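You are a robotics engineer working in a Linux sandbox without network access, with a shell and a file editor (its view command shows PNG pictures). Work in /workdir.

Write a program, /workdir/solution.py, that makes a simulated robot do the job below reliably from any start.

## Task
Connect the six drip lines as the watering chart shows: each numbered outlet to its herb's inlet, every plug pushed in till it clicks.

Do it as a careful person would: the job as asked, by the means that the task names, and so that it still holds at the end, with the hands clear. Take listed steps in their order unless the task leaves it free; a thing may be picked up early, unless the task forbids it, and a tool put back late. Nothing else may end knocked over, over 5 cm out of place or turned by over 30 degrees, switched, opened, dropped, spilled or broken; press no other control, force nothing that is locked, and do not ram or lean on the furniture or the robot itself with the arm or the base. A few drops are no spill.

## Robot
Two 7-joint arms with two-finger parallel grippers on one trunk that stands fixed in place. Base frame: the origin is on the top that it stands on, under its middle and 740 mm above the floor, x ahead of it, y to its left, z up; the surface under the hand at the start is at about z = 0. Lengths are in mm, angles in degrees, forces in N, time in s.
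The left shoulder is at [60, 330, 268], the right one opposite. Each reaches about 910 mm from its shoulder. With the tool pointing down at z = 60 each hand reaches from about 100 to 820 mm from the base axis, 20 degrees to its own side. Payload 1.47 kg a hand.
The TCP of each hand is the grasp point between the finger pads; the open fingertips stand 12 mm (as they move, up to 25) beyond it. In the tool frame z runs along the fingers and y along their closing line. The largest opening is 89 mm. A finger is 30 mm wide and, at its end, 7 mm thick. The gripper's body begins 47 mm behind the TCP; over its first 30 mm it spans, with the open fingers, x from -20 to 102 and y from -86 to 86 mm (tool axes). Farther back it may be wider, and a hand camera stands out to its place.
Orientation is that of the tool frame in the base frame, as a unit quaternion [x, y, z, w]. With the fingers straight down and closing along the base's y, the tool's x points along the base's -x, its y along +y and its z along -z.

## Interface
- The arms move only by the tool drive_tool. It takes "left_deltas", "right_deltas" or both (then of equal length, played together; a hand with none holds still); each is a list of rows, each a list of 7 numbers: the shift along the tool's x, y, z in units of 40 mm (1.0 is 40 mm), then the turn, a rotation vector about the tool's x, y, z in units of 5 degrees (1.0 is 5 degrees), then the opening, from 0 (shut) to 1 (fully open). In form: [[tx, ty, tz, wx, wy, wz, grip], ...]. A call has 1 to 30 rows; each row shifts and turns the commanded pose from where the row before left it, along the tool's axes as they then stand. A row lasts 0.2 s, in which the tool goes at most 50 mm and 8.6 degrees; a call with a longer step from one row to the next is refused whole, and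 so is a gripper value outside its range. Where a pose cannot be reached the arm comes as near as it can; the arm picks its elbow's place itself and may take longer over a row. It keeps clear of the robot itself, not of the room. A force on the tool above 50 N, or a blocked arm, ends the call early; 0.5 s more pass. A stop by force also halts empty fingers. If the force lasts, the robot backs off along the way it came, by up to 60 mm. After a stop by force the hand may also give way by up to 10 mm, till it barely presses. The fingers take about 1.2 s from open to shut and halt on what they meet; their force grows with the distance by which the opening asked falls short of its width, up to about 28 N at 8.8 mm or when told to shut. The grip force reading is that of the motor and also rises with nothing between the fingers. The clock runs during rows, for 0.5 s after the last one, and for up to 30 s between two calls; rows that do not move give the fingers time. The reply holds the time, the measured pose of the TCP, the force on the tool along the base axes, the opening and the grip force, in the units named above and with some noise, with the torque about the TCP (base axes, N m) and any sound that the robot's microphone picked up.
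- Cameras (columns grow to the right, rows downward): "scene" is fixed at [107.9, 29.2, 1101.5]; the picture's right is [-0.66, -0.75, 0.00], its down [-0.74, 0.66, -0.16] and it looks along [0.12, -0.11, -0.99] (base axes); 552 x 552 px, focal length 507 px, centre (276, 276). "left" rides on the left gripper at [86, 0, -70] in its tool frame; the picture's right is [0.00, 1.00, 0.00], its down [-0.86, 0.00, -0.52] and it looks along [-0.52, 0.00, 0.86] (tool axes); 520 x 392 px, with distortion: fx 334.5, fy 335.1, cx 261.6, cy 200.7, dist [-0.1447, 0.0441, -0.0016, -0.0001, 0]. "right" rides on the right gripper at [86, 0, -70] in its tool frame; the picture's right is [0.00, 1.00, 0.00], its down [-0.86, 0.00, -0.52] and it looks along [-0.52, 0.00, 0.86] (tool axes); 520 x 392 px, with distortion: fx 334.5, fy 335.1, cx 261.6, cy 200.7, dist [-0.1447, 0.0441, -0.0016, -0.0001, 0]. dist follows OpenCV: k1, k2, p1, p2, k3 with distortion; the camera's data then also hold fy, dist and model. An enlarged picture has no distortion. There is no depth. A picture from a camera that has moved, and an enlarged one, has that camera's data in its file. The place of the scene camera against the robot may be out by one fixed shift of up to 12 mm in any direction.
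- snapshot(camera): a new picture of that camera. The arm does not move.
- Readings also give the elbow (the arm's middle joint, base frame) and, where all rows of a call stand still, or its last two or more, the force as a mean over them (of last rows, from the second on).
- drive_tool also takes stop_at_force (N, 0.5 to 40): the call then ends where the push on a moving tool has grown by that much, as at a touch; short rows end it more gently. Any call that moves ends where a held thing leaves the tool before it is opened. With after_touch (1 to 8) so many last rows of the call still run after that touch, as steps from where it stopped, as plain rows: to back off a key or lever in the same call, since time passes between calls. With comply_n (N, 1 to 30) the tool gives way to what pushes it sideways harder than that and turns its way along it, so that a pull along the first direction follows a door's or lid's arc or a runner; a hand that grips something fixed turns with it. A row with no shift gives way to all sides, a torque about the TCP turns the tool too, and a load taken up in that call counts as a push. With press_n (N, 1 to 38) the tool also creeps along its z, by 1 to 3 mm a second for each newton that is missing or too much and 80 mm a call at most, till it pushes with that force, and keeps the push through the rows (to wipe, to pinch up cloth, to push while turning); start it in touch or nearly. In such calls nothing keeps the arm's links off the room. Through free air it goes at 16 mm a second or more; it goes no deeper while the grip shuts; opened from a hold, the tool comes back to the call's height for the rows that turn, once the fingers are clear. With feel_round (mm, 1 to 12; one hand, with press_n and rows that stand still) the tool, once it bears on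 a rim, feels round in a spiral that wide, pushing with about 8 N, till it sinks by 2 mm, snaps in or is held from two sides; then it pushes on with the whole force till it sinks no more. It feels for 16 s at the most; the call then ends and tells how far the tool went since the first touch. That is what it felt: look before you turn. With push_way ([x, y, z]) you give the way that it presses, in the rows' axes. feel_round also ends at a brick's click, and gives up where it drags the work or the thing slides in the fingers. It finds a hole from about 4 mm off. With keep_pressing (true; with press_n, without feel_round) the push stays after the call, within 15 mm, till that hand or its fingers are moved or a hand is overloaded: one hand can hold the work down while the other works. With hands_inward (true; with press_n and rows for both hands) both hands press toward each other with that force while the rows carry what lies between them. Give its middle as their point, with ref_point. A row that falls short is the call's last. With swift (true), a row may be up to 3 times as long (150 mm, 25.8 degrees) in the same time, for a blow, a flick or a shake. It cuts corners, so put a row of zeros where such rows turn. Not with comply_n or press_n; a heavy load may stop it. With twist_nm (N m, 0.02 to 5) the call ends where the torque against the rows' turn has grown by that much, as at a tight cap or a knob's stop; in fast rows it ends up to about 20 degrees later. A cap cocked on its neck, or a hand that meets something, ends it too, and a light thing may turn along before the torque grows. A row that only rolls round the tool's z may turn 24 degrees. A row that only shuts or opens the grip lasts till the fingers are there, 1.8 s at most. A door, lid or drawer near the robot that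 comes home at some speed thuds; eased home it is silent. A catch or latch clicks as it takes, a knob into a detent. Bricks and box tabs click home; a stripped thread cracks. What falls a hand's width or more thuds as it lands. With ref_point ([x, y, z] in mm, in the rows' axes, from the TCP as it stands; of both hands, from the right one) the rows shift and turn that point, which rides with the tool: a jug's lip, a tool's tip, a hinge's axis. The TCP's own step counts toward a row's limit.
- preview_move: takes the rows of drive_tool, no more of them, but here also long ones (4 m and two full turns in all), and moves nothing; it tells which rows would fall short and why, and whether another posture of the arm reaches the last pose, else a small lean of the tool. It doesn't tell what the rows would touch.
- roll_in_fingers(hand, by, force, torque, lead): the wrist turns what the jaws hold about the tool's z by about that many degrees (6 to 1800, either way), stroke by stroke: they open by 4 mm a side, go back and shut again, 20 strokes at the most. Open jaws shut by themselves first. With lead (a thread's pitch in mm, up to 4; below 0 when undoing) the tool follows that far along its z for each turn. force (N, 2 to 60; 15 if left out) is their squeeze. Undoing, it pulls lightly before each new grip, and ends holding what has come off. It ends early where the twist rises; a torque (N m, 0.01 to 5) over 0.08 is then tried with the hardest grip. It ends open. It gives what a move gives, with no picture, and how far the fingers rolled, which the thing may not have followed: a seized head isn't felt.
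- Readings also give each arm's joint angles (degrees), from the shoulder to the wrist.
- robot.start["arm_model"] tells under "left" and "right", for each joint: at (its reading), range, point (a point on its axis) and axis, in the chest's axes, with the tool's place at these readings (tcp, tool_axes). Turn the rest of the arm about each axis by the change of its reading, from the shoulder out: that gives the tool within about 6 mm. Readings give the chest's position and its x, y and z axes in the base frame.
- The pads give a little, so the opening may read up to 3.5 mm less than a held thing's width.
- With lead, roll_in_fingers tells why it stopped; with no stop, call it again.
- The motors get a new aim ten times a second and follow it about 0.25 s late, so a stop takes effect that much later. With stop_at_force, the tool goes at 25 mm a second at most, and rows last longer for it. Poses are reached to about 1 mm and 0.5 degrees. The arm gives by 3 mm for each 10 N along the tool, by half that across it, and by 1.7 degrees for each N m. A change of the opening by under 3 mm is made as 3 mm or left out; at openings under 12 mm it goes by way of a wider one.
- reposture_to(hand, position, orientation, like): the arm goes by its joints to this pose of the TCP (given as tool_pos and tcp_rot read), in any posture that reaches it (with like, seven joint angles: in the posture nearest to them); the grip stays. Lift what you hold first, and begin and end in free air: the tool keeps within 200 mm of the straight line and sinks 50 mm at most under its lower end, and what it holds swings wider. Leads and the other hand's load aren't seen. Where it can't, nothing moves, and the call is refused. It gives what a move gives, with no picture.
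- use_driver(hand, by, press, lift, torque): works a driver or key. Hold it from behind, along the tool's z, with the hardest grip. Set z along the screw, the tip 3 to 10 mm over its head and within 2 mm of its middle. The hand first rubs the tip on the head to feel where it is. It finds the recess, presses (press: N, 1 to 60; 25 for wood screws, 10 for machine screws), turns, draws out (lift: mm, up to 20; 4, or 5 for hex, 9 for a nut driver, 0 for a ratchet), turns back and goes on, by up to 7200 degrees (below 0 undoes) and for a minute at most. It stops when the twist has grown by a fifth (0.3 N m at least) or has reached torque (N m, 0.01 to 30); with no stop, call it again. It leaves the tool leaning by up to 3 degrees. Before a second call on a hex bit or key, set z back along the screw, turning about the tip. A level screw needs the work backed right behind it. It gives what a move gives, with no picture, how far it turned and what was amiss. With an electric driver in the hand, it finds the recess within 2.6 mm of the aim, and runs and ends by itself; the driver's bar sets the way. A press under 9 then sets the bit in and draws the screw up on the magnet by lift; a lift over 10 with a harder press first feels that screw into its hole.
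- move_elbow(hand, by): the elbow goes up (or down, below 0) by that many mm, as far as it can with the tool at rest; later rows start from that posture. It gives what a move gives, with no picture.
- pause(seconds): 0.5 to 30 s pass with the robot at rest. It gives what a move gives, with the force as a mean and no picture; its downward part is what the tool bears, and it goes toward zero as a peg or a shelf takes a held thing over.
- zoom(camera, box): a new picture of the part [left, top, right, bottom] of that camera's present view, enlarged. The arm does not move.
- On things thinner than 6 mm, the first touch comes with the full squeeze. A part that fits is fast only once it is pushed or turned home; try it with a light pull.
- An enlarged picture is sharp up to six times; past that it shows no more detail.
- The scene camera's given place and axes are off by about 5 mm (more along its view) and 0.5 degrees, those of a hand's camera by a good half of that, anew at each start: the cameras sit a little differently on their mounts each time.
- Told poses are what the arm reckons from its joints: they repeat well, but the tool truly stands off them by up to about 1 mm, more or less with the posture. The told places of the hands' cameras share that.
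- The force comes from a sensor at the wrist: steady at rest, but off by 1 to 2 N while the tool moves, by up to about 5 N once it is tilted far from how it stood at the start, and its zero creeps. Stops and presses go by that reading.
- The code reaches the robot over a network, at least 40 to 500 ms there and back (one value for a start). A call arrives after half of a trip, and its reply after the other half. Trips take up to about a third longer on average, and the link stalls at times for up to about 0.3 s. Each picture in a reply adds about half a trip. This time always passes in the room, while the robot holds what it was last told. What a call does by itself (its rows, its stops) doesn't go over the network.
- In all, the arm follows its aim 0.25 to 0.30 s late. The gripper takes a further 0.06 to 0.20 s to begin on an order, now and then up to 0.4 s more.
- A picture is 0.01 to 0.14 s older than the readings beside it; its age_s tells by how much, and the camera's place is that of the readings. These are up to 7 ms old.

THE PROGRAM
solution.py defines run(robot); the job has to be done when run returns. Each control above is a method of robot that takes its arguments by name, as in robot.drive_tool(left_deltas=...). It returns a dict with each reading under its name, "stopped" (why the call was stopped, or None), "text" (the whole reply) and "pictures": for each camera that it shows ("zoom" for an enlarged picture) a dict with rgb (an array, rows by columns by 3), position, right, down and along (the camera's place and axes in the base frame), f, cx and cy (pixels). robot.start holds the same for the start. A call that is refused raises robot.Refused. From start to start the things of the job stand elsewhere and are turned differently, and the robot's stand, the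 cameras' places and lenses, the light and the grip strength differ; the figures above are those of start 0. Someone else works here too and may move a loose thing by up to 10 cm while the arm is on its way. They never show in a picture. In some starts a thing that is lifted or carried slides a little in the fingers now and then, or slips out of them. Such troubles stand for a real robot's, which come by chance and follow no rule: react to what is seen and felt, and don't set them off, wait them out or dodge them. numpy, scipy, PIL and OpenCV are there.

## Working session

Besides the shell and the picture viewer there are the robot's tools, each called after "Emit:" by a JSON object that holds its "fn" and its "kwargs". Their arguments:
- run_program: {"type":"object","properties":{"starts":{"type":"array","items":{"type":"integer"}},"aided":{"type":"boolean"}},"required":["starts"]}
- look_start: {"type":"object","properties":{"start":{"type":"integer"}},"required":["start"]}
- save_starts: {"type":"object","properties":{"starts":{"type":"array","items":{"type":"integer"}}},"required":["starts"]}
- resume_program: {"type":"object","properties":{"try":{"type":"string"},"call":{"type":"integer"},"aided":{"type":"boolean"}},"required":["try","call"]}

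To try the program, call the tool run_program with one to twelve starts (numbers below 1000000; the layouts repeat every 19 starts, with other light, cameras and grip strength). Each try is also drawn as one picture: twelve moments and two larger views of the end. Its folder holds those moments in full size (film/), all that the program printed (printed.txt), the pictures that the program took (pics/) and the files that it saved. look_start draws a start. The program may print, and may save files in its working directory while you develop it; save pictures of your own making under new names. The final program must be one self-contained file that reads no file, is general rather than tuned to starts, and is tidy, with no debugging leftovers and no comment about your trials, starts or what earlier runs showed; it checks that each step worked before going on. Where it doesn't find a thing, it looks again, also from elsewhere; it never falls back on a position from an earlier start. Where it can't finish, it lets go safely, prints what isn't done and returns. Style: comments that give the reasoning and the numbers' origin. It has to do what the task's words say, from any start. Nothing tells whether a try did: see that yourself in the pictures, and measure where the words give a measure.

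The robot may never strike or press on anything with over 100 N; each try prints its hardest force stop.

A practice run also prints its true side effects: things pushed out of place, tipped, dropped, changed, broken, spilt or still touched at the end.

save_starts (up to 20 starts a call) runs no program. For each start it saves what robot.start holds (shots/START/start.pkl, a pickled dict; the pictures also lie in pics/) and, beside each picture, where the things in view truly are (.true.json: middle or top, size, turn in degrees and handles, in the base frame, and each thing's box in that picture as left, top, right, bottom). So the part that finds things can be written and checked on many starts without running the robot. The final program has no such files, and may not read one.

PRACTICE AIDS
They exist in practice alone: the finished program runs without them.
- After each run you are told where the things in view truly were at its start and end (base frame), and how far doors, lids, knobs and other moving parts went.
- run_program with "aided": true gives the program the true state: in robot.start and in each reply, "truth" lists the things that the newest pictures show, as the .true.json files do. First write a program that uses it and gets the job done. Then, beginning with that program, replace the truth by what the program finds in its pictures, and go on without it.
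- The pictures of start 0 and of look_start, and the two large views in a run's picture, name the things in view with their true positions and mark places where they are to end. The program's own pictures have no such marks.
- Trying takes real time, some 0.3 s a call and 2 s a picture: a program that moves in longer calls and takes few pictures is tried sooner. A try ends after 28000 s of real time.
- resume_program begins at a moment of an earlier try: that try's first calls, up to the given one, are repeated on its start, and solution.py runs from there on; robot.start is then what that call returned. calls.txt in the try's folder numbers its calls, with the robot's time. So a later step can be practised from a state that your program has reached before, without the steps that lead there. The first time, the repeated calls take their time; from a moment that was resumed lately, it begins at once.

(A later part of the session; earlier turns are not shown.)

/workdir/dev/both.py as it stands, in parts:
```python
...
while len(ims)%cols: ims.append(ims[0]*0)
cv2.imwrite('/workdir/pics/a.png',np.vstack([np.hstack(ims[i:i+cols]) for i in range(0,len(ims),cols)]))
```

Emit:
{"fn": "run_program", "kwargs": {"starts": [169,170,171,172,173,174,175,176,177,178,179,180]}}

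```text
start 169: the program ran to its end; ended at 1052 s after 574 calls; force stops 1, the hardest at 50 N; side effects: none; picture: runs/052_start169/film.png
truly, at the start (base frame, mm): red drip line middle [203.0, -53.0, 5.0]; red plug middle [203.0, 254.0, 9.0], turned -105.0 degrees; red plug middle [204.0, -360.0, 9.0], turned -45.0 degrees; blue drip line middle [239.0, -23.0, 5.0]; blue plug middle [238.0, 284.0, 9.0], turned -136.0 degrees; blue plug middle [239.0, -330.0, 9.0], turned -100.0 degrees; yellow drip line middle [268.0, -108.0, 5.0]; yellow plug middle [269.0, 199.0, 9.0], turned -44.0 degrees; yellow plug middle [268.0, -415.0, 9.0], turned -112.0 degrees; green drip line middle [323.0, -28.0, 5.0]; green plug middle [330.0, 279.0, 9.0], turned -74.0 degrees; green plug middle [315.0, -335.0, 9.0], turned -75.0 degrees; orange drip line middle [351.0, -111.0, 5.0]; orange plug middle [340.0, 196.0, 9.0], turned -40.0 degrees; orange plug middle [364.0, -418.0, 9.0], turned -157.0 degrees; white drip line middle [370.0, -25.0, 5.0]
truly, at the end (base frame, mm): red drip line middle [282.0, 102.0, 21.0]; red plug middle [428.0, 230.0, 42.0], turned 88.0 degrees; red plug middle [428.0, 30.0, 42.0], turned -84.0 degrees; blue drip line middle [281.0, -224.0, 18.0]; blue plug middle [428.0, -150.0, 42.0], turned 107.0 degrees; blue plug middle [428.0, -350.0, 42.0], turned 91.0 degrees; yellow drip line middle [297.0, -44.0, 22.0]; yellow plug middle [428.0, 130.0, 42.0], turned -90.0 degrees; yellow plug middle [428.0, -115.0, 42.0], turned -122.0 degrees; green drip line middle [331.0, -63.0, 21.0]; green plug middle [428.0, -5.0, 42.0], turned 13.0 degrees; green plug middle [428.0, -250.0, 42.0], turned -89.0 degrees; orange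 drip line middle [329.0, 106.0, 31.0]; orange plug middle [428.0, 329.0, 42.0], turned 91.0 degrees; orange plug middle [428.0, -42.0, 42.0], turned 91.0 degrees; white drip line middle [338.0, -226.0, 28.0]
All six lines are connected as the chart shows.

start 170: the program ran to its end; ended at 1039 s after 572 calls; force stops 0; side effects: none; picture: runs/052_start170/film.png
truly, at the start (base frame, mm): red drip line middle [205.0, -195.0, 5.0]; red plug middle [205.0, 112.0, 9.0], turned -113.0 degrees; red plug middle [205.0, -502.0, 9.0], turned -46.0 degrees; blue drip line middle [246.0, -117.0, 5.0]; blue plug middle [252.0, 190.0, 9.0], turned -124.0 degrees; blue plug middle [240.0, -424.0, 9.0], turned -95.0 degrees; yellow drip line middle [266.0, -208.0, 5.0]; yellow plug middle [262.0, 98.0, 9.0], turned -43.0 degrees; yellow plug middle [276.0, -515.0, 9.0], turned -104.0 degrees; green drip line middle [311.0, -122.0, 5.0]; green plug middle [326.0, 184.0, 9.0], turned -73.0 degrees; green plug middle [295.0, -429.0, 9.0], turned -66.0 degrees; orange drip line middle [346.0, -206.0, 5.0]; orange plug middle [340.0, 101.0, 9.0], turned -22.0 degrees; orange plug middle [355.0, -513.0, 9.0], turned -94.0 degrees; white drip line middle [373.0, -127.0, 5.0]
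truly, at the end (base frame, mm): red drip line middle [349.0, 118.0, 29.0]; red plug middle [427.0, 130.0, 42.0], turned 91.0 degrees; red plug middle [428.0, -70.0, 42.0], turned -46.0 degrees; blue drip line middle [290.0, -311.0, 19.0]; blue plug middle [428.0, -250.0, 42.0], turned 117.0 degrees; blue plug middle [428.0, -450.0, 42.0], turned 90.0 degrees; yellow drip line middle [293.0, -138.0, 20.0]; yellow plug middle [428.0, 30.0, 42.0], turned -89.0 degrees; yellow plug middle [428.0, -214.0, 42.0], turned -131.0 degrees; green drip line middle [325.0, -159.0, 22.0]; green plug middle [428.0, -106.0, 42.0], turned -85.0 degrees; green plug middle [428.0, -350.0, 42.0], turned -92.0 degrees; orange drip line middle [334.0, 9.0, 28.0]; orange plug middle [428.0, 230.0, 42.0], turned 91.0 degrees; orange plug middle [428.0, -142.0, 42.0], turned 19.0 degrees; white drip line middle [339.0, -323.0, 30.0]
All six lines are connected as the chart shows.

start 171: the program ran to its end; ended at 1140 s after 639 calls; force stops 0; side effects: none; picture: runs/052_start171/film.png
truly, at the start (base frame, mm): red drip line middle [236.0, -199.0, 5.0]; red plug middle [254.0, 107.0, 9.0], turned -3.0 degrees; red plug middle [223.0, -506.0, 9.0], turned -117.0 degrees; blue drip line middle [207.0, -108.0, 5.0]; blue plug middle [212.0, 199.0, 9.0], turned -57.0 degrees; blue plug middle [213.0, -414.0, 9.0], turned -117.0 degrees; yellow drip line middle [277.0, -196.0, 7.0]; yellow plug middle [271.0, 110.0, 9.0], turned 2.0 degrees; yellow plug middle [278.0, -503.0, 9.0], turned -177.0 degrees; green drip line middle [282.0, -135.0, 8.0]; green plug middle [288.0, 172.0, 9.0], turned -1.0 degrees; green plug middle [236.0, -437.0, 9.0], turned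 169.0 degrees; orange drip line middle [335.0, -197.0, 5.0]; orange plug middle [328.0, 110.0, 9.0], turned -69.0 degrees; orange plug middle [342.0, -504.0, 9.0], turned -93.0 degrees; white drip line middle [348.0, -113.0, 5.0]
truly, at the end (base frame, mm): red drip line middle [283.0, 2.0, 19.0]; red plug middle [428.0, 130.0, 42.0], turned 90.0 degrees; red plug middle [428.0, -70.0, 42.0], turned 71.0 degrees; blue drip line middle [275.0, -338.0, 20.0]; blue plug middle [428.0, -250.0, 43.0], turned 122.0 degrees; blue plug middle [428.0, -450.0, 42.0], turned 94.0 degrees; yellow drip line middle [309.0, -126.0, 21.0]; yellow plug middle [428.0, 30.0, 42.0], turned -91.0 degrees; yellow plug middle [428.0, -214.0, 42.0], turned -90.0 degrees; green drip line middle [315.0, -167.0, 23.0]; green plug middle [428.0, -106.0, 42.0], turned -90.0 degrees; green plug middle [428.0, -350.0, 42.0], turned -89.0 degrees; orange drip line middle [327.0, 9.0, 31.0]; orange plug middle [428.0, 230.0, 42.0], turned 90.0 degrees; orange plug middle [428.0, -142.0, 42.0], turned 65.0 degrees; white drip line middle [338.0, -327.0, 27.0]
All six lines are connected as the chart shows.

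start 172: the program ran to its end; ended at 1145 s after 664 calls; force stops 0; side effects: none; picture: runs/052_start172/film.png
truly, at the start (base frame, mm): red drip line middle [224.0, -111.0, 5.0]; red plug middle [213.0, 195.0, 9.0], turned -105.0 degrees; red plug middle [236.0, -418.0, 9.0], turned -56.0 degrees; blue drip line middle [224.0, -26.0, 6.0]; blue plug middle [237.0, 281.0, 9.0], turned -126.0 degrees; blue plug middle [217.0, -332.0, 9.0], turned -143.0 degrees; yellow drip line middle [267.0, -101.0, 5.0]; yellow plug middle [265.0, 206.0, 9.0], turned -41.0 degrees; yellow plug middle [270.0, -408.0, 9.0], turned -125.0 degrees; green drip line middle [303.0, -13.0, 5.0]; green plug middle [307.0, 293.0, 9.0], turned -55.0 degrees; green plug middle [255.0, -313.0, 9.0], turned -112.0 degrees; orange drip line middle [324.0, -109.0, 5.0]; orange plug middle [328.0, 198.0, 9.0], turned -42.0 degrees; orange plug middle [317.0, -416.0, 9.0], turned -97.0 degrees; white drip line middle [370.0, -26.0, 5.0]
truly, at the end (base frame, mm): red drip line middle [279.0, 114.0, 21.0]; red plug middle [428.0, 230.0, 42.0], turned 90.0 degrees; red plug middle [428.0, 30.0, 43.0], turned 67.0 degrees; blue drip line middle [286.0, -218.0, 19.0]; blue plug middle [428.0, -150.0, 42.0], turned 143.0 degrees; blue plug middle [428.0, -350.0, 42.0], turned 90.0 degrees; yellow drip line middle [291.0, -34.0, 20.0]; yellow plug middle [428.0, 130.0, 42.0], turned -89.0 degrees; yellow plug middle [428.0, -115.0, 42.0], turned -135.0 degrees; green drip line middle [326.0, -57.0, 20.0]; green plug middle [428.0, -6.0, 42.0], turned -35.0 degrees; green plug middle [428.0, -250.0, 42.0], turned -90.0 degrees; orange drip line middle [318.0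, 110.0, 30.0]; orange plug middle [427.0, 329.0, 41.0], turned 91.0 degrees; orange plug middle [428.0, -42.0, 42.0], turned 113.0 degrees; white drip line middle [336.0, -227.0, 30.0]
Trying again: the fingers find no room at the green plug.
All six lines are connected as the chart shows.

start 173: the program ran to its end; ended at 1084 s after 624 calls; force stops 0; side effects: none; picture: runs/052_start173/film.png
truly, at the start (base frame, mm): red drip line middle [205.0, -13.0, 5.0]; red plug middle [207.0, 294.0, 9.0], turned -98.0 degrees; blue drip line middle [221.0, 69.0, 5.0]; blue plug middle [221.0, 376.0, 9.0], turned -133.0 degrees; yellow drip line middle [264.0, 0.0, 5.0]; yellow plug middle [265.0, 307.0, 9.0], turned -41.0 degrees; green drip line middle [299.0, 55.0, 5.0]; green plug middle [297.0, 362.0, 9.0], turned -73.0 degrees; green plug middle [301.0, -252.0, 9.0], turned 89.0 degrees; orange drip line middle [346.0, -7.0, 6.0]; orange plug middle [334.0, 299.0, 9.0], turned -22.0 degrees; orange plug middle [369.0, -313.0, 9.0], turned -143.0 degrees; white drip line middle [344.0, 91.0, 6.0]; white plug middle [348.0, 398.0, 9.0], turned -74.0 degrees; white plug middle [299.0, -209.0, 18.0], turned 81.0 degrees
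truly, at the end (base frame, mm): red drip line middle [280.0, 204.0, 20.0]; red plug middle [428.0, 330.0, 42.0], turned 89.0 degrees; red plug middle [428.0, 130.0, 42.0], turned -3.0 degrees; blue drip line middle [282.0, -122.0, 20.0]; blue plug middle [428.0, -50.0, 42.0], turned 91.0 degrees; blue plug middle [428.0, -250.0, 42.0], turned 90.0 degrees; yellow drip line middle [294.0, 60.0, 21.0]; yellow plug middle [428.0, 230.0, 42.0], turned -90.0 degrees; yellow plug middle [428.0, -14.0, 42.0], turned -113.0 degrees; green drip line middle [310.0, 24.0, 19.0]; green plug middle [428.0, 95.0, 42.0], turned -62.0 degrees; green plug middle [428.0, -151.0, 42.0], turned -88.0 degrees; orange drip line middle [328.0, 201.0, 29.0]; orange plug middle [428.0, 430.0, 43.0], turned 91.0 degrees; orange plug middle [428.0, 58.0, 42.0], turned -86.0 degrees; white drip line middle [330.0, -116.0, 30.0]
All six lines are connected as the chart shows.

start 174: the program ran to its end; ended at 1097 s after 624 calls; force stops 0; side effects: none; picture: runs/052_start174/film.png
truly, at the start (base frame, mm): red drip line middle [205.0, -195.0, 5.0]; red plug middle [205.0, 112.0, 9.0], turned -103.0 degrees; red plug middle [205.0, -502.0, 9.0], turned -2.0 degrees; blue drip line middle [239.0, -109.0, 5.0]; blue plug middle [245.0, 198.0, 9.0], turned -142.0 degrees; blue plug middle [207.0, -412.0, 14.0], turned 34.0 degrees; yellow drip line middle [253.0, -208.0, 5.0]; yellow plug middle [265.0, 99.0, 9.0], turned -43.0 degrees; yellow plug middle [240.0, -515.0, 9.0], turned -98.0 degrees; green drip line middle [308.0, -129.0, 5.0]; green plug middle [321.0, 178.0, 9.0], turned -69.0 degrees; green plug middle [295.0, -436.0, 9.0], turned -76.0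 degrees; orange drip line middle [333.0, -202.0, 5.0]; orange plug middle [343.0, 104.0, 9.0], turned -40.0 degrees; orange plug middle [340.0, -509.0, 9.0], turned -112.0 degrees; white drip line middle [363.0, -123.0, 5.0]
truly, at the end (base frame, mm): red drip line middle [280.0, 10.0, 21.0]; red plug middle [428.0, 130.0, 42.0], turned 90.0 degrees; red plug middle [428.0, -70.0, 42.0], turned 68.0 degrees; blue drip line middle [294.0, -309.0, 18.0]; blue plug middle [428.0, -250.0, 42.0], turned 98.0 degrees; blue plug middle [428.0, -450.0, 42.0], turned 90.0 degrees; yellow drip line middle [288.0, -130.0, 22.0]; yellow plug middle [428.0, 30.0, 42.0], turned -90.0 degrees; yellow plug middle [428.0, -214.0, 42.0], turned -118.0 degrees; green drip line middle [326.0, -165.0, 21.0]; green plug middle [428.0, -106.0, 42.0], turned 77.0 degrees; green plug middle [428.0, -350.0, 42.0], turned -89.0 degrees; orange drip line middle [318.0, 9.0, 29.0]; orange plug middle [428.0, 229.0, 42.0], turned 92.0 degrees; orange plug middle [428.0, -142.0, 42.0], turned 93.0 degrees; white drip line middle [341.0, -324.0, 27.0]
All six lines are connected as the chart shows.

start 175: the program ran to its end; ended at 1322 s after 743 calls; force stops 0; side effects: none; picture: runs/052_start175/film.png
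truly, at the start (base frame, mm): red drip line middle [216.0, -59.0, 5.0]; red plug middle [205.0, 247.0, 9.0], turned -96.0 degrees; red plug middle [227.0, -366.0, 9.0], turned -44.0 degrees; blue drip line middle [231.0, 23.0, 5.0]; blue plug middle [223.0, 330.0, 9.0], turned -132.0 degrees; blue plug middle [239.0, -284.0, 9.0], turned -96.0 degrees; yellow drip line middle [268.0, -1.0, 5.0]; yellow plug middle [265.0, 306.0, 9.0], turned -40.0 degrees; yellow plug middle [271.0, -309.0, 9.0], turned -113.0 degrees; green drip line middle [304.0, 25.0, 5.0]; green plug middle [304.0, 332.0, 9.0], turned -70.0 degrees; green plug middle [304.0, -282.0, 9.0], turned -65.0 degrees; orange drip line middle [328.0, -39.0, 5.0]; orange plug middle [325.0, 268.0, 9.0], turned -40.0 degrees; orange plug middle [331.0, -346.0, 9.0], turned -113.0 degrees; white drip line middle [367.0, -1.0, 5.0]
truly, at the end (base frame, mm): red drip line middle [284.0, 34.0, 20.0]; red plug middle [428.0, 180.0, 42.0], turned 90.0 degrees; red plug middle [428.0, -64.0, 42.0], turned 79.0 degrees; blue drip line middle [287.0, 143.0, 19.0]; blue plug middle [428.0, 280.0, 42.0], turned 15.0 degrees; blue plug middle [428.0, 80.0, 42.0], turned 59.0 degrees; yellow drip line middle [320.0, -123.0, 25.0]; yellow plug middle [428.0, -100.0, 42.0], turned -93.0 degrees; yellow plug middle [428.0, -300.0, 42.0], turned 95.0 degrees; green drip line middle [319.0, -12.0, 21.0]; green plug middle [428.0, 45.0, 42.0], turned -57.0 degrees; green plug middle [428.0, -200.0, 42.0], turned -90.0 degrees; orange drip line middle [336.0, 147.0, 28.0]; orange plug middle [428.0, 379.0, 42.0], turned 92.0 degrees; orange plug middle [428.0, 8.0, 42.0], turned 99.0 degrees; white drip line middle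 [350.0, -168.0, 20.0]
Trying again: the fingers find no room at the white plug.
All six lines are connected as the chart shows.

start 176: the program ran to its end; ended at 1067 s after 641 calls; force stops 0; side effects: none; picture: runs/052_start176/film.png
truly, at the start (base frame, mm): red drip line middle [217.0, -195.0, 5.0]; red plug middle [217.0, 112.0, 9.0], turned -110.0 degrees; red plug middle [217.0, -502.0, 9.0], turned -45.0 degrees; blue drip line middle [240.0, -123.0, 5.0]; blue plug middle [238.0, 184.0, 9.0], turned -125.0 degrees; blue plug middle [243.0, -430.0, 9.0], turned -108.0 degrees; yellow drip line middle [256.0, -190.0, 5.0]; yellow plug middle [260.0, 117.0, 9.0], turned -38.0 degrees; yellow plug middle [252.0, -497.0, 9.0], turned -112.0 degrees; green drip line middle [298.0, -182.0, 5.0]; green plug middle [301.0, 125.0, 9.0], turned -81.0 degrees; green plug middle [294.0, -489.0, 9.0], turned -74.0 degrees; orange drip line middle [338.0, -194.0, 5.0]; orange plug middle [341.0, 113.0, 9.0], turned 63.0 degrees; orange plug middle [343.0, -501.0, 9.0], turned 94.0 degrees; white drip line middle [363.0, -126.0, 5.0]
truly, at the end (base frame, mm): red drip line middle [286.0, -314.0, 20.0]; red plug middle [428.0, -250.0, 43.0], turned 114.0 degrees; red plug middle [427.0, -450.0, 41.0], turned 93.0 degrees; blue drip line middle [285.0, -202.0, 21.0]; blue plug middle [428.0, -106.0, 42.0], turned 91.0 degrees; blue plug middle [428.0, -350.0, 42.0], turned 90.0 degrees; yellow drip line middle [283.0, -6.0, 18.0]; yellow plug middle [428.0, 130.0, 42.0], turned -89.0 degrees; yellow plug middle [428.0, -70.0, 42.0], turned 99.0 degrees; green drip line middle [303.0, -133.0, 21.0]; green plug middle [428.0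, 30.0, 42.0], turned -91.0 degrees; green plug middle [428.0, -214.0, 42.0], turned -122.0 degrees; orange drip line middle [327.0, 5.0, 29.0]; orange plug middle [428.0, 230.0, 42.0], turned 90.0 degrees; orange plug middle [428.0, -142.0, 42.0], turned 108.0 degrees; white drip line middle [338.0, -324.0, 24.0]
Trying again: the fingers find no room at the orange plug.
All six lines are connected as the chart shows.

start 177: the program ran to its end; ended at 2297 s after 1208 calls; force stops 1, the hardest at 50 N; side effects: none; picture: runs/052_start177/film.png
truly, at the start (base frame, mm): red drip line middle [205.0, 5.0, 5.0]; red plug middle [205.0, 312.0, 9.0], turned -113.0 degrees; red plug middle [205.0, -302.0, 9.0], turned -46.0 degrees; blue drip line middle [228.0, 92.0, 5.0]; blue plug middle [236.0, 399.0, 9.0], turned -141.0 degrees; blue plug middle [220.0, -215.0, 9.0], turned -97.0 degrees; yellow drip line middle [266.0, -12.0, 5.0]; yellow plug middle [279.0, 295.0, 9.0], turned -43.0 degrees; yellow plug middle [254.0, -319.0, 9.0], turned -112.0 degrees; green drip line middle [301.0, 66.0, 5.0]; green plug middle [306.0, 373.0, 9.0], turned -77.0 degrees; green plug middle [296.0, -241.0, 9.0], turned -79.0 degrees; orange drip line middle [330.0, -5.0, 5.0]; orange plug middle [321.0, 302.0, 9.0], turned -39.0 degrees; orange plug middle [340.0, -312.0, 9.0], turned -108.0 degrees; white drip line middle [359.0, 62.0, 5.0]
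truly, at the end (base frame, mm): red drip line middle [276.0, 220.0, 18.0]; red plug middle [428.0, 330.0, 42.0], turned 68.0 degrees; red plug middle [428.0, 130.0, 42.0], turned 38.0 degrees; blue drip line middle [363.0, -239.0, 30.0]; blue plug middle [428.0, -50.0, 42.0], turned 126.0 degrees; blue plug middle [428.0, -251.0, 43.0], turned 92.0 degrees; yellow drip line middle [298.0, 55.0, 24.0]; yellow plug middle [428.0, 230.0, 42.0], turned -89.0 degrees; yellow plug middle [428.0, -15.0, 42.0], turned -100.0 degrees; green drip line middle [320.0, 32.0, 20.0]; green plug middle [428.0, 94.0, 42.0], turned -104.0 degrees; green plug middle [428.0, -150.0, 42.0], turned -89.0 degrees; orange drip line middle [334.0, 286.0, 33.0]; orange plug middle [428.0, 430.0, 42.0], turned 91.0 degrees; orange plug middle [428.0, 59.0, 42.0], turned -107.0 degrees; white drip line middle [341.0, -120.0, 26.0]
Trying again: the orange plug has slipped out of the fingers.
Trying again: the orange plug is not where it was seen.
Trying again: the left arm was held up.
Trying again: the orange plug is not where it was seen.
Trying again: the left arm was held up.
Trying again: the orange plug is not where it was seen.
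Trying again: the orange plug is not where it was seen.
Trying again: the orange plug is not where it was seen.
Trying again: the orange plug is not where it was seen.
Trying again: the orange plug is not where it was seen.
Trying again: the orange plug is not where it was seen.
Trying again: the orange plug is not where it was seen.
Trying again: the orange plug is not where it was seen.
Trying again: the orange plug is not where it was seen.
Trying again: the fingers do not fit round the orange line.
Trying again: the orange plug is not where it was seen.
Trying again: the fingers do not fit round the orange line.
Trying again: the left arm was held up.
Trying again: the orange plug is not where it was seen.
Trying again: the orange plug is not where it was seen.
Trying again: the orange plug is not where it was seen.
Trying again: the orange plug does not show clearly.
Trying again: the orange plug is not where it was seen.
Trying again: the fingers do not fit round the orange line.
Trying again: the orange plug is not where it was seen.
Trying again: the orange plug is not where it was seen.
Trying again: the orange plug is not where it was seen.
Trying again: the orange plug is not where it was seen.
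Trying again: the orange plug is not where it was seen.
Trying again: the orange plug is not where it was seen.
Trying again: the orange plug is not where it was seen.
Trying again: the orange plug does not show clearly.
Trying again: the orange plug does not show clearly.
All six lines are connected as the chart shows.

start 178: the program ran to its end; ended at 1152 s after 586 calls; force stops 0; side effects: none; picture: runs/052_start178/film.png
truly, at the start (base frame, mm): red drip line middle [205.0, 20.0, 5.0]; red plug middle [203.0, 327.0, 9.0], turned -98.0 degrees; red plug middle [206.0, -287.0, 9.0], turned -46.0 degrees; blue drip line middle [219.0, 92.0, 5.0]; blue plug middle [222.0, -215.0, 9.0], turned -97.0 degrees; yellow drip line middle [260.0, 4.0, 5.0]; yellow plug middle [260.0, 311.0, 9.0], turned -41.0 degrees; yellow plug middle [260.0, -303.0, 9.0], turned -110.0 degrees; green drip line middle [278.0, 87.0, 5.0]; green plug middle [285.0, -220.0, 9.0], turned -77.0 degrees; orange drip line middle [336.0, -6.0, 8.0]; orange plug middle [350.0, -312.0, 9.0], turned -168.0 degrees; white drip line middle [339.0, 53.0, 5.0]; white plug middle [346.0, 360.0, 10.0], turned -87.0 degrees; white plug middle [326.0, -253.0, 10.0], turned -86.0 degrees
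truly, at the end (base frame, mm): red drip line middle [277.0, 222.0, 21.0]; red plug middle [428.0, 330.0, 42.0], turned 89.0 degrees; blue drip line middle [282.0, -123.0, 18.0]; blue plug middle [428.0, -250.0, 41.0], turned 90.0 degrees; yellow drip line middle [289.0, 73.0, 19.0]; yellow plug middle [428.0, -14.0, 42.0], turned -124.0 degrees; green drip line middle [311.0, 35.0, 18.0]; green plug middle [428.0, -150.0, 42.0], turned -91.0 degrees; orange drip line middle [320.0, 206.0, 28.0]; orange plug middle [428.0, 430.0, 42.0], turned -89.0 degrees; white drip line middle [338.0, -115.0, 28.0]; white plug middle [428.0, -349.0, 42.0], turned -92.0 degrees; centre rod middle [220.0, 734.0, 97.0], turned -90.0 degrees; seed cone middle [305.0, 724.0, 19.0], turned -90.0 degrees
All six lines are connected as the chart shows.

start 179: the program ran to its end; ended at 1098 s after 674 calls; force stops 1, the hardest at 50 N; side effects: none; picture: runs/052_start179/film.png
truly, at the start (base frame, mm): red drip line middle [213.0, -107.0, 5.0]; red plug middle [206.0, 200.0, 9.0], turned -104.0 degrees; red plug middle [219.0, -414.0, 9.0], turned -44.0 degrees; blue drip line middle [243.0, -25.0, 5.0]; blue plug middle [240.0, 282.0, 9.0], turned -136.0 degrees; blue plug middle [246.0, -333.0, 9.0], turned -100.0 degrees; yellow drip line middle [276.0, -93.0, 5.0]; yellow plug middle [278.0, 215.0, 9.0], turned -44.0 degrees; yellow plug middle [273.0, -400.0, 9.0], turned -112.0 degrees; green drip line middle [318.0, -14.0, 5.0]; green plug middle [319.0, 293.0, 9.0], turned -77.0 degrees; green plug middle [317.0, -321.0, 9.0], turned -78.0 degrees; orange drip line middle [332.0, -85.0, 5.0]; orange plug middle [334.0, 222.0, 9.0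], turned -41.0 degrees; orange plug middle [330.0, -392.0, 9.0], turned -110.0 degrees; white drip line middle [370.0, -25.0, 5.0]
truly, at the end (base frame, mm): red drip line middle [310.0, 56.0, 31.0]; red plug middle [428.0, 230.0, 42.0], turned 91.0 degrees; red plug middle [428.0, 30.0, 42.0], turned 76.0 degrees; blue drip line middle [327.0, -165.0, 34.0]; blue plug middle [428.0, -150.0, 42.0], turned 102.0 degrees; blue plug middle [427.0, -349.0, 42.0], turned 88.0 degrees; yellow drip line middle [313.0, -57.0, 21.0]; yellow plug middle [428.0, 130.0, 42.0], turned -89.0 degrees; yellow plug middle [428.0, -114.0, 42.0], turned -124.0 degrees; green drip line middle [325.0, -101.0, 34.0]; green plug middle [428.0, -6.0, 42.0], turned 52.0 degrees; green plug middle [428.0, -250.0, 42.0], turned 89.0 degrees; orange drip line middle [340.0, 98.0, 26.0]; orange plug middle [428.0, 330.0, 42.0], turned 91.0 degrees; orange plug middle [428.0, -42.0, 42.0], turned 139.0 degrees; white drip line middle [350.0, -219.0, 22.0]
Trying again: the fingers find no room at the white plug.
All six lines are connected as the chart shows.

start 180: the program ran to its end; ended at 1030 s after 609 calls; force stops 0; side effects: none; picture: runs/052_start180/film.png
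truly, at the start (base frame, mm): red drip line middle [212.0, -153.0, 5.0]; red plug middle [198.0, 154.0, 9.0], turned -108.0 degrees; red plug middle [215.0, -460.0, 9.0], turned -51.0 degrees; blue drip line middle [225.0, -76.0, 5.0]; blue plug middle [218.0, 231.0, 9.0], turned -132.0 degrees; blue plug middle [231.0, -383.0, 9.0], turned -94.0 degrees; yellow drip line middle [281.0, -139.0, 5.0]; yellow plug middle [285.0, 168.0, 9.0], turned -48.0 degrees; yellow plug middle [278.0, -446.0, 9.0], turned 165.0 degrees; green drip line middle [293.0, -66.0, 5.0]; green plug middle [295.0, 241.0, 9.0], turned -39.0 degrees; green plug middle [289.0, -373.0, 9.0], turned -18.0 degrees; orange drip line middle [321.0, -143.0, 5.0]; orange plug middle [323.0, 164.0, 9.0], turned -40.0 degrees; orange plug middle [319.0, -450.0, 9.0], turned -110.0 degrees; white drip line middle [368.0, -73.0, 5.0]
truly, at the end (base frame, mm): red drip line middle [286.0, 44.0, 19.0]; red plug middle [428.0, 180.0, 42.0], turned 88.0 degrees; red plug middle [428.0, -20.0, 42.0], turned 75.0 degrees; blue drip line middle [279.0, -282.0, 19.0]; blue plug middle [428.0, -200.0, 42.0], turned 106.0 degrees; blue plug middle [428.0, -400.0, 42.0], turned 90.0 degrees; yellow drip line middle [316.0, -109.0, 22.0]; yellow plug middle [428.0, 80.0, 42.0], turned -89.0 degrees; yellow plug middle [428.0, -164.0, 42.0], turned -134.0 degrees; green drip line middle [325.0, -104.0, 21.0]; green plug middle [428.0, -56.0, 42.0], turned -50.0 degrees; green plug middle [428.0, -300.0, 42.0], turned -91.0 degrees; orange drip line middle [332.0, 54.0, 32.0]; orange plug middle [428.0, 280.0, 42.0], turned 118.0 degrees; orange plug middle [428.0, -92.0, 42.0], turned 53.0 degrees; white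 drip line middle [342.0, -271.0, 28.0]
All six lines are connected as the chart shows.
```

```bash
cd /workdir; ls runs/052_start169; ls runs/052_start169/film; ls runs/052_start169/pics | tail -8; head -5 runs/052_start169/calls.txt; grep -il "stop" runs/052_start169/*.txt; for s in 169 177 179; do grep -i "stop\|force" runs/052_start$s/calls.txt | head; done; cat dev/ov.py dev/unrec.py
```

```text
calls.txt
film
film.png
pics
printed.txt
solution.py
00_0s.png
01_36s.png
02_63s.png
03_116s.png
04_172s.png
05_253s.png
06_330s.png
07_461s.png
08_574s.png
09_788s.png
10_926s.png
11_1052s.png
616_zoom.json
616_zoom.png
618_zoom.json
618_zoom.png
622_zoom.json
622_zoom.png
624_zoom.json
624_zoom.png
1 0.1 s snapshot
2 0.5 s snapshot
3 2.3 s drive_tool
4 3.8 s drive_tool
5 7.8 s drive_tool
# dev/ov.py RUN cols from to [y0 y1]: plan views of the mat from an unrecorded run's overview pictures
exec(open('/workdir/dev/lg.py').read())
import json
run=sys.argv[1]; cols,a,b=map(int,sys.argv[2:5]); y0,y1=map(int,sys.argv[5:7]) if len(sys.argv)>5 else (500,-560)
calls=[l.split() for l in open(f'/workdir/runs/{run}/calls.txt') if l[0].isdigit()]
shots=[c for c in calls if c[3] in('zoom','snapshot')]
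F=sorted(glob.glob(f'/workdir/runs/{run}/pics/*_zoom.json'),key=lambda f:int(os.path.basename(f).split('_')[0]))
groups=[];last=-9
for f in F:
    d=json.load(open(f)); d=d.get('camera',d) if isinstance(d.get('camera'),dict) else d; n=int(os.path.basename(f).split('_')[0])
    if d['position'][2]>470:
        if n-last>5 or len(groups[-1])==4: groups.append([])
        groups[-1].append((n,f,d)); last=n
x,y=np.meshgrid(np.arange(470,150,-1.),np.arange(y0,y1,-1.),indexing='ij'); P=np.stack([x,y,0*x+9],-1); ims=[]
for k,g in list(enumerate(groups))[a:b]:
    im=np.zeros(P.shape,np.float32)
    for n,f,d in g:
        d['rgb']=cv2.imread(f[:-4]+'png')[:,:,::-1]; v=View(d); m=v.sees(P); im[m]=v.colours(P)[m]
    cv2.putText(im,f'{k} call {g[0][0]}',(3,310),0,0.7,(255,0,255),2); ims.append(cv2.resize(im,None,fx=.7,fy=.7,interpolation=cv2.INTER_AREA))
print(len(groups)); save('a.png',grid(ims,cols))
exec(open('/workdir/dev/lg.py').read())
import json
def shots(run):
    out={}
    for f in glob.glob(f'/workdir/runs/{run}/pics/*_zoom.json'):
        d=json.load(open(f)); d=d.get('camera',d) if isinstance(d.get('camera'),dict) else d
        d['file']=f[:-4]+'png'; out[int(os.path.basename(f).split('_')[0])]=d
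    return dict(sorted(out.items()))
def vw(d): return View(dict(d,rgb=cv2.imread(d['file'])[:,:,::-1]))
def plan_at(run,call,side,middle):
    S=shots(run); ks=[k for k,d in S.items() if k>=call and d['position'][2]>470 and side*(d['position'][1]-middle[1])>0][:2]
    c=at_height(middle+[-160,side*280,0],LYING)
    return Plan([vw(S[k]) for k in ks],c-[190,310,0],c+[190,310,0],LYING,middle[0])
```

View /workdir/runs/052_start178/film.png

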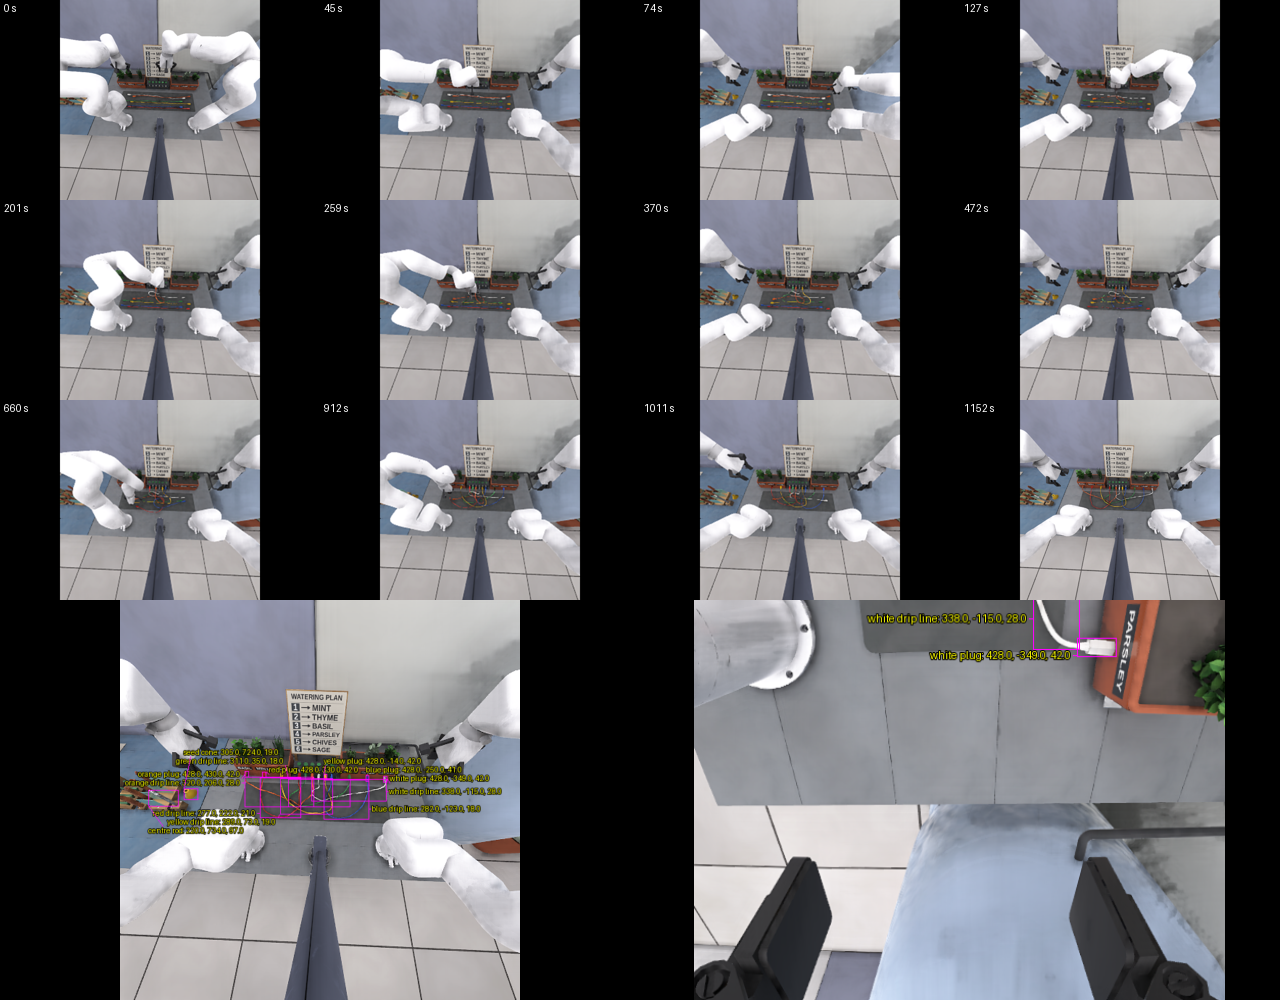

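```bash
cd /workdir && cat > dev/ends.py <<'EOF'
# dev/ends.py OUT RUN...: chart and the last four zooms of each run
import sys,glob,os,cv2,numpy as np
rows=[]
for run in sys.argv[2:]:
    key=lambda f:int(os.path.basename(f).split('_')[0])
    Z=sorted(glob.glob(f'/workdir/runs/{run}/pics/*_zoom.png'),key=key)
    S=[f for f in sorted(glob.glob(f'/workdir/runs/{run}/pics/*.png'),key=key) if key(f)<key(Z[0])]
    ims=[cv2.resize(cv2.imread(f),(347,261),interpolation=cv2.INTER_AREA) for f in [S[-1]]+Z[-4:]]
    r=np.hstack(ims); cv2.putText(r,run[-3:],(3,250),0,0.8,(255,0,255),2); rows.append(r)
cv2.imwrite('/workdir/pics/'+sys.argv[1],np.vstack(rows))
EOF
python3 dev/ends.py a.png 052_start{169,170,171,172}; python3 dev/ends.py b.png 052_start{173,174,175,176}; python3 dev/ends.py c.png 052_start{177,178,179,180}
```

```text
(no output)
```

View /workdir/pics/a.png

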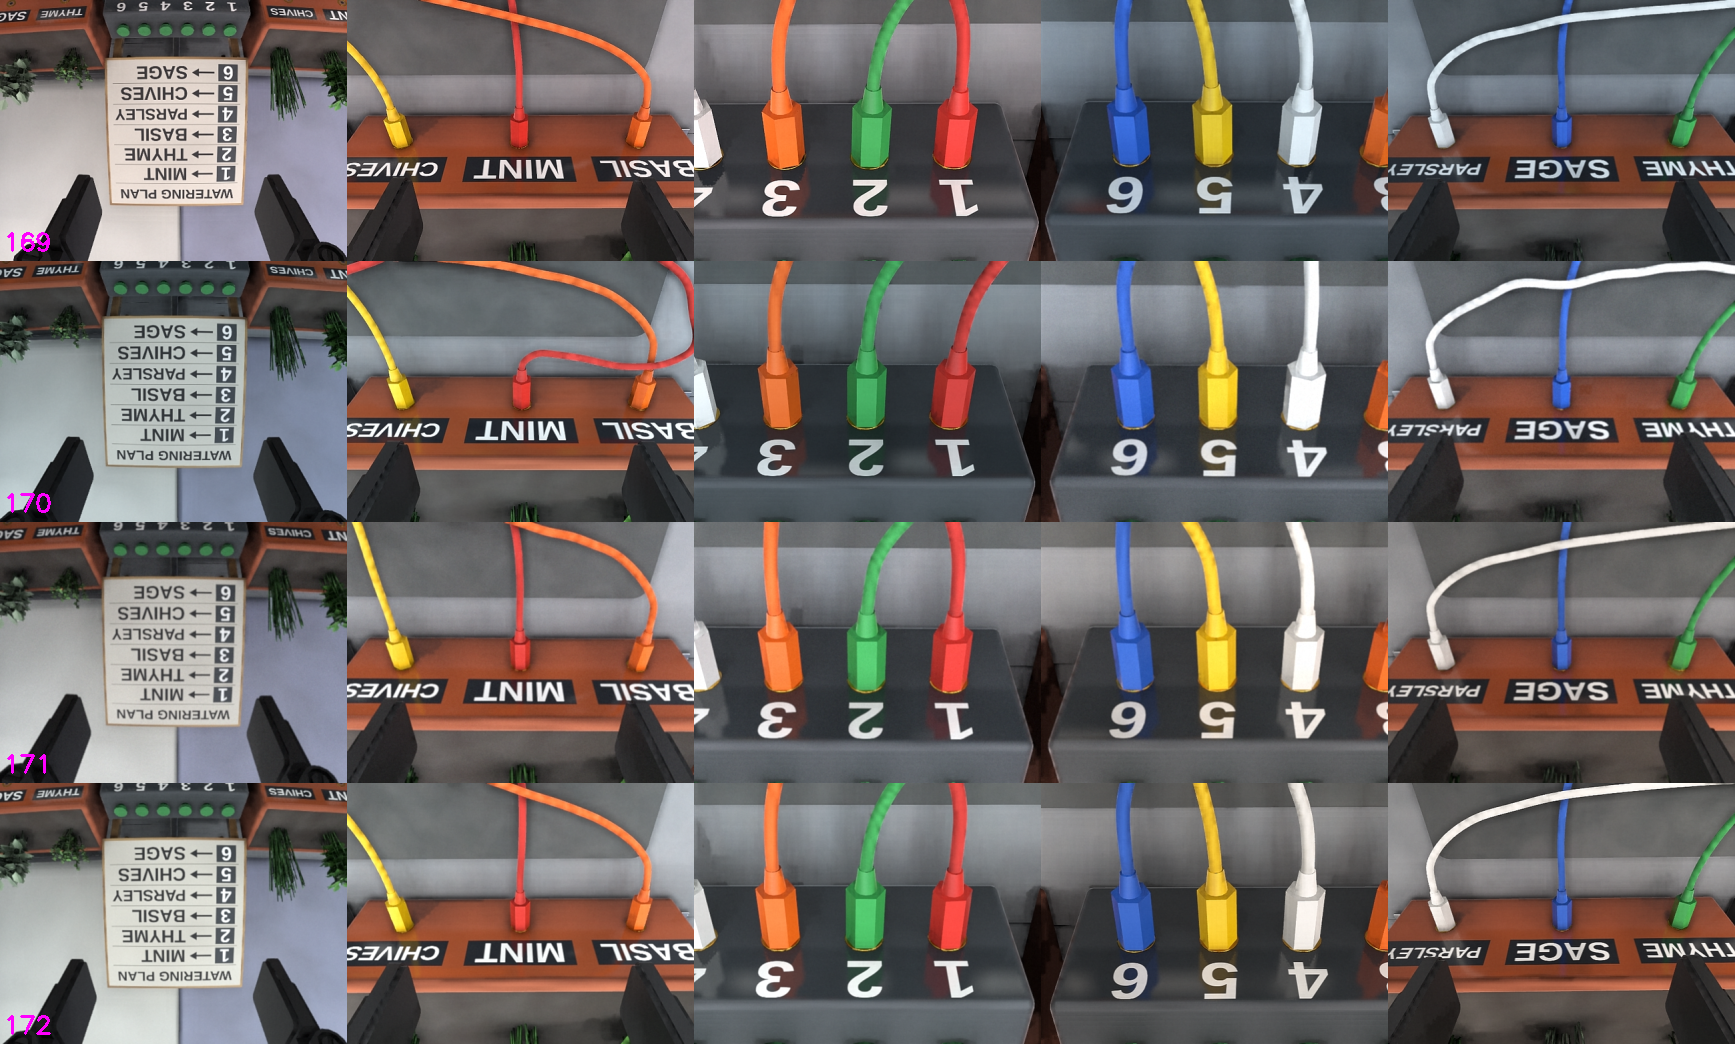

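View /workdir/pics/b.png

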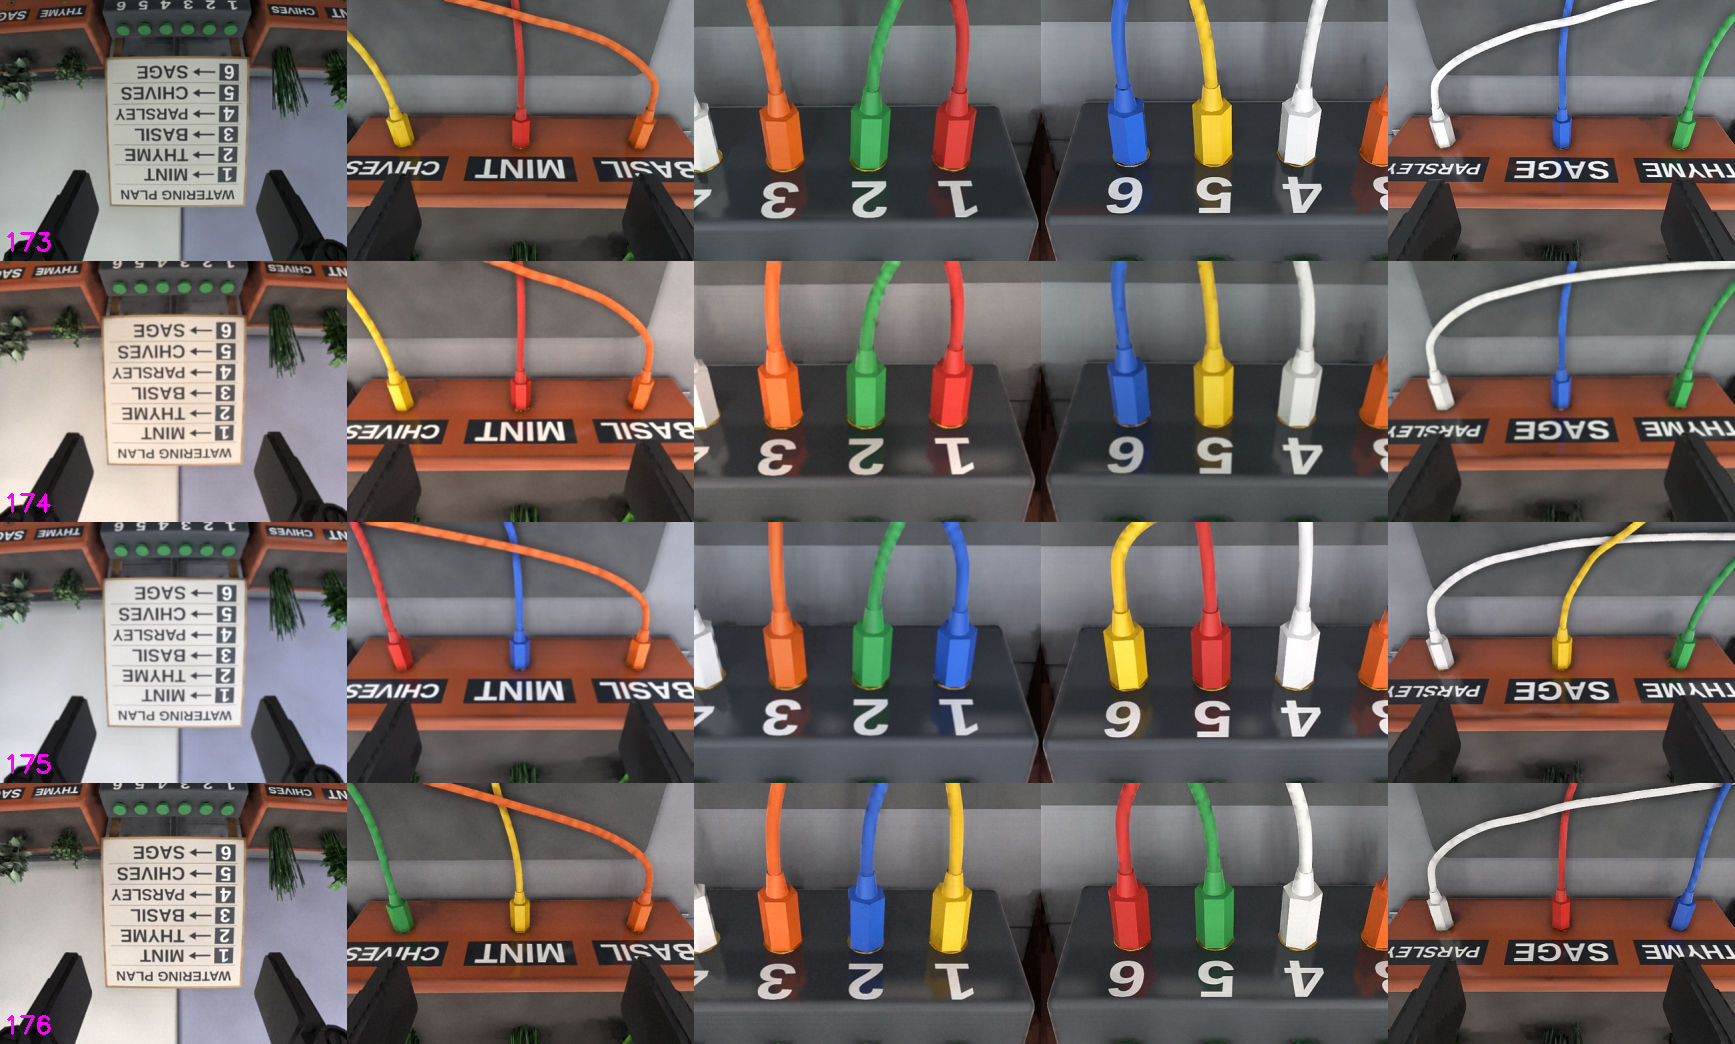

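View /workdir/pics/c.png

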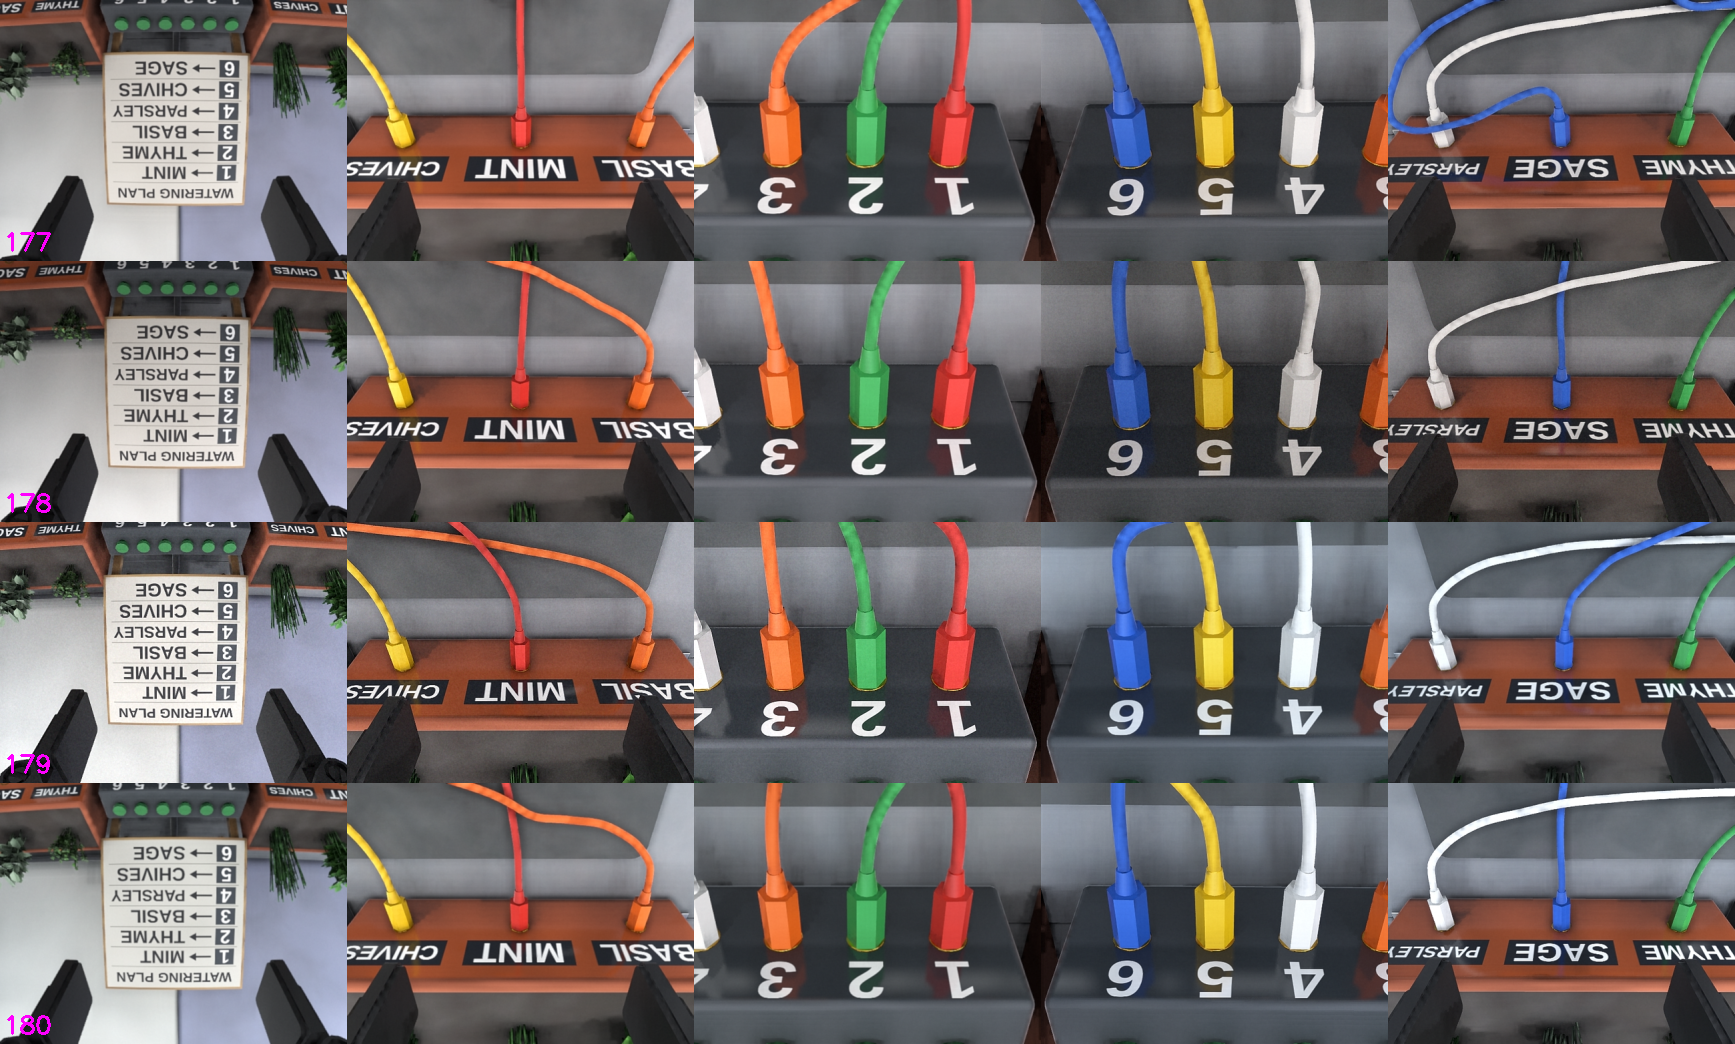

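```bash
cd /workdir && python3 dev/ov.py 052_start177 4 10 38 660 -20
```

```text
52
```

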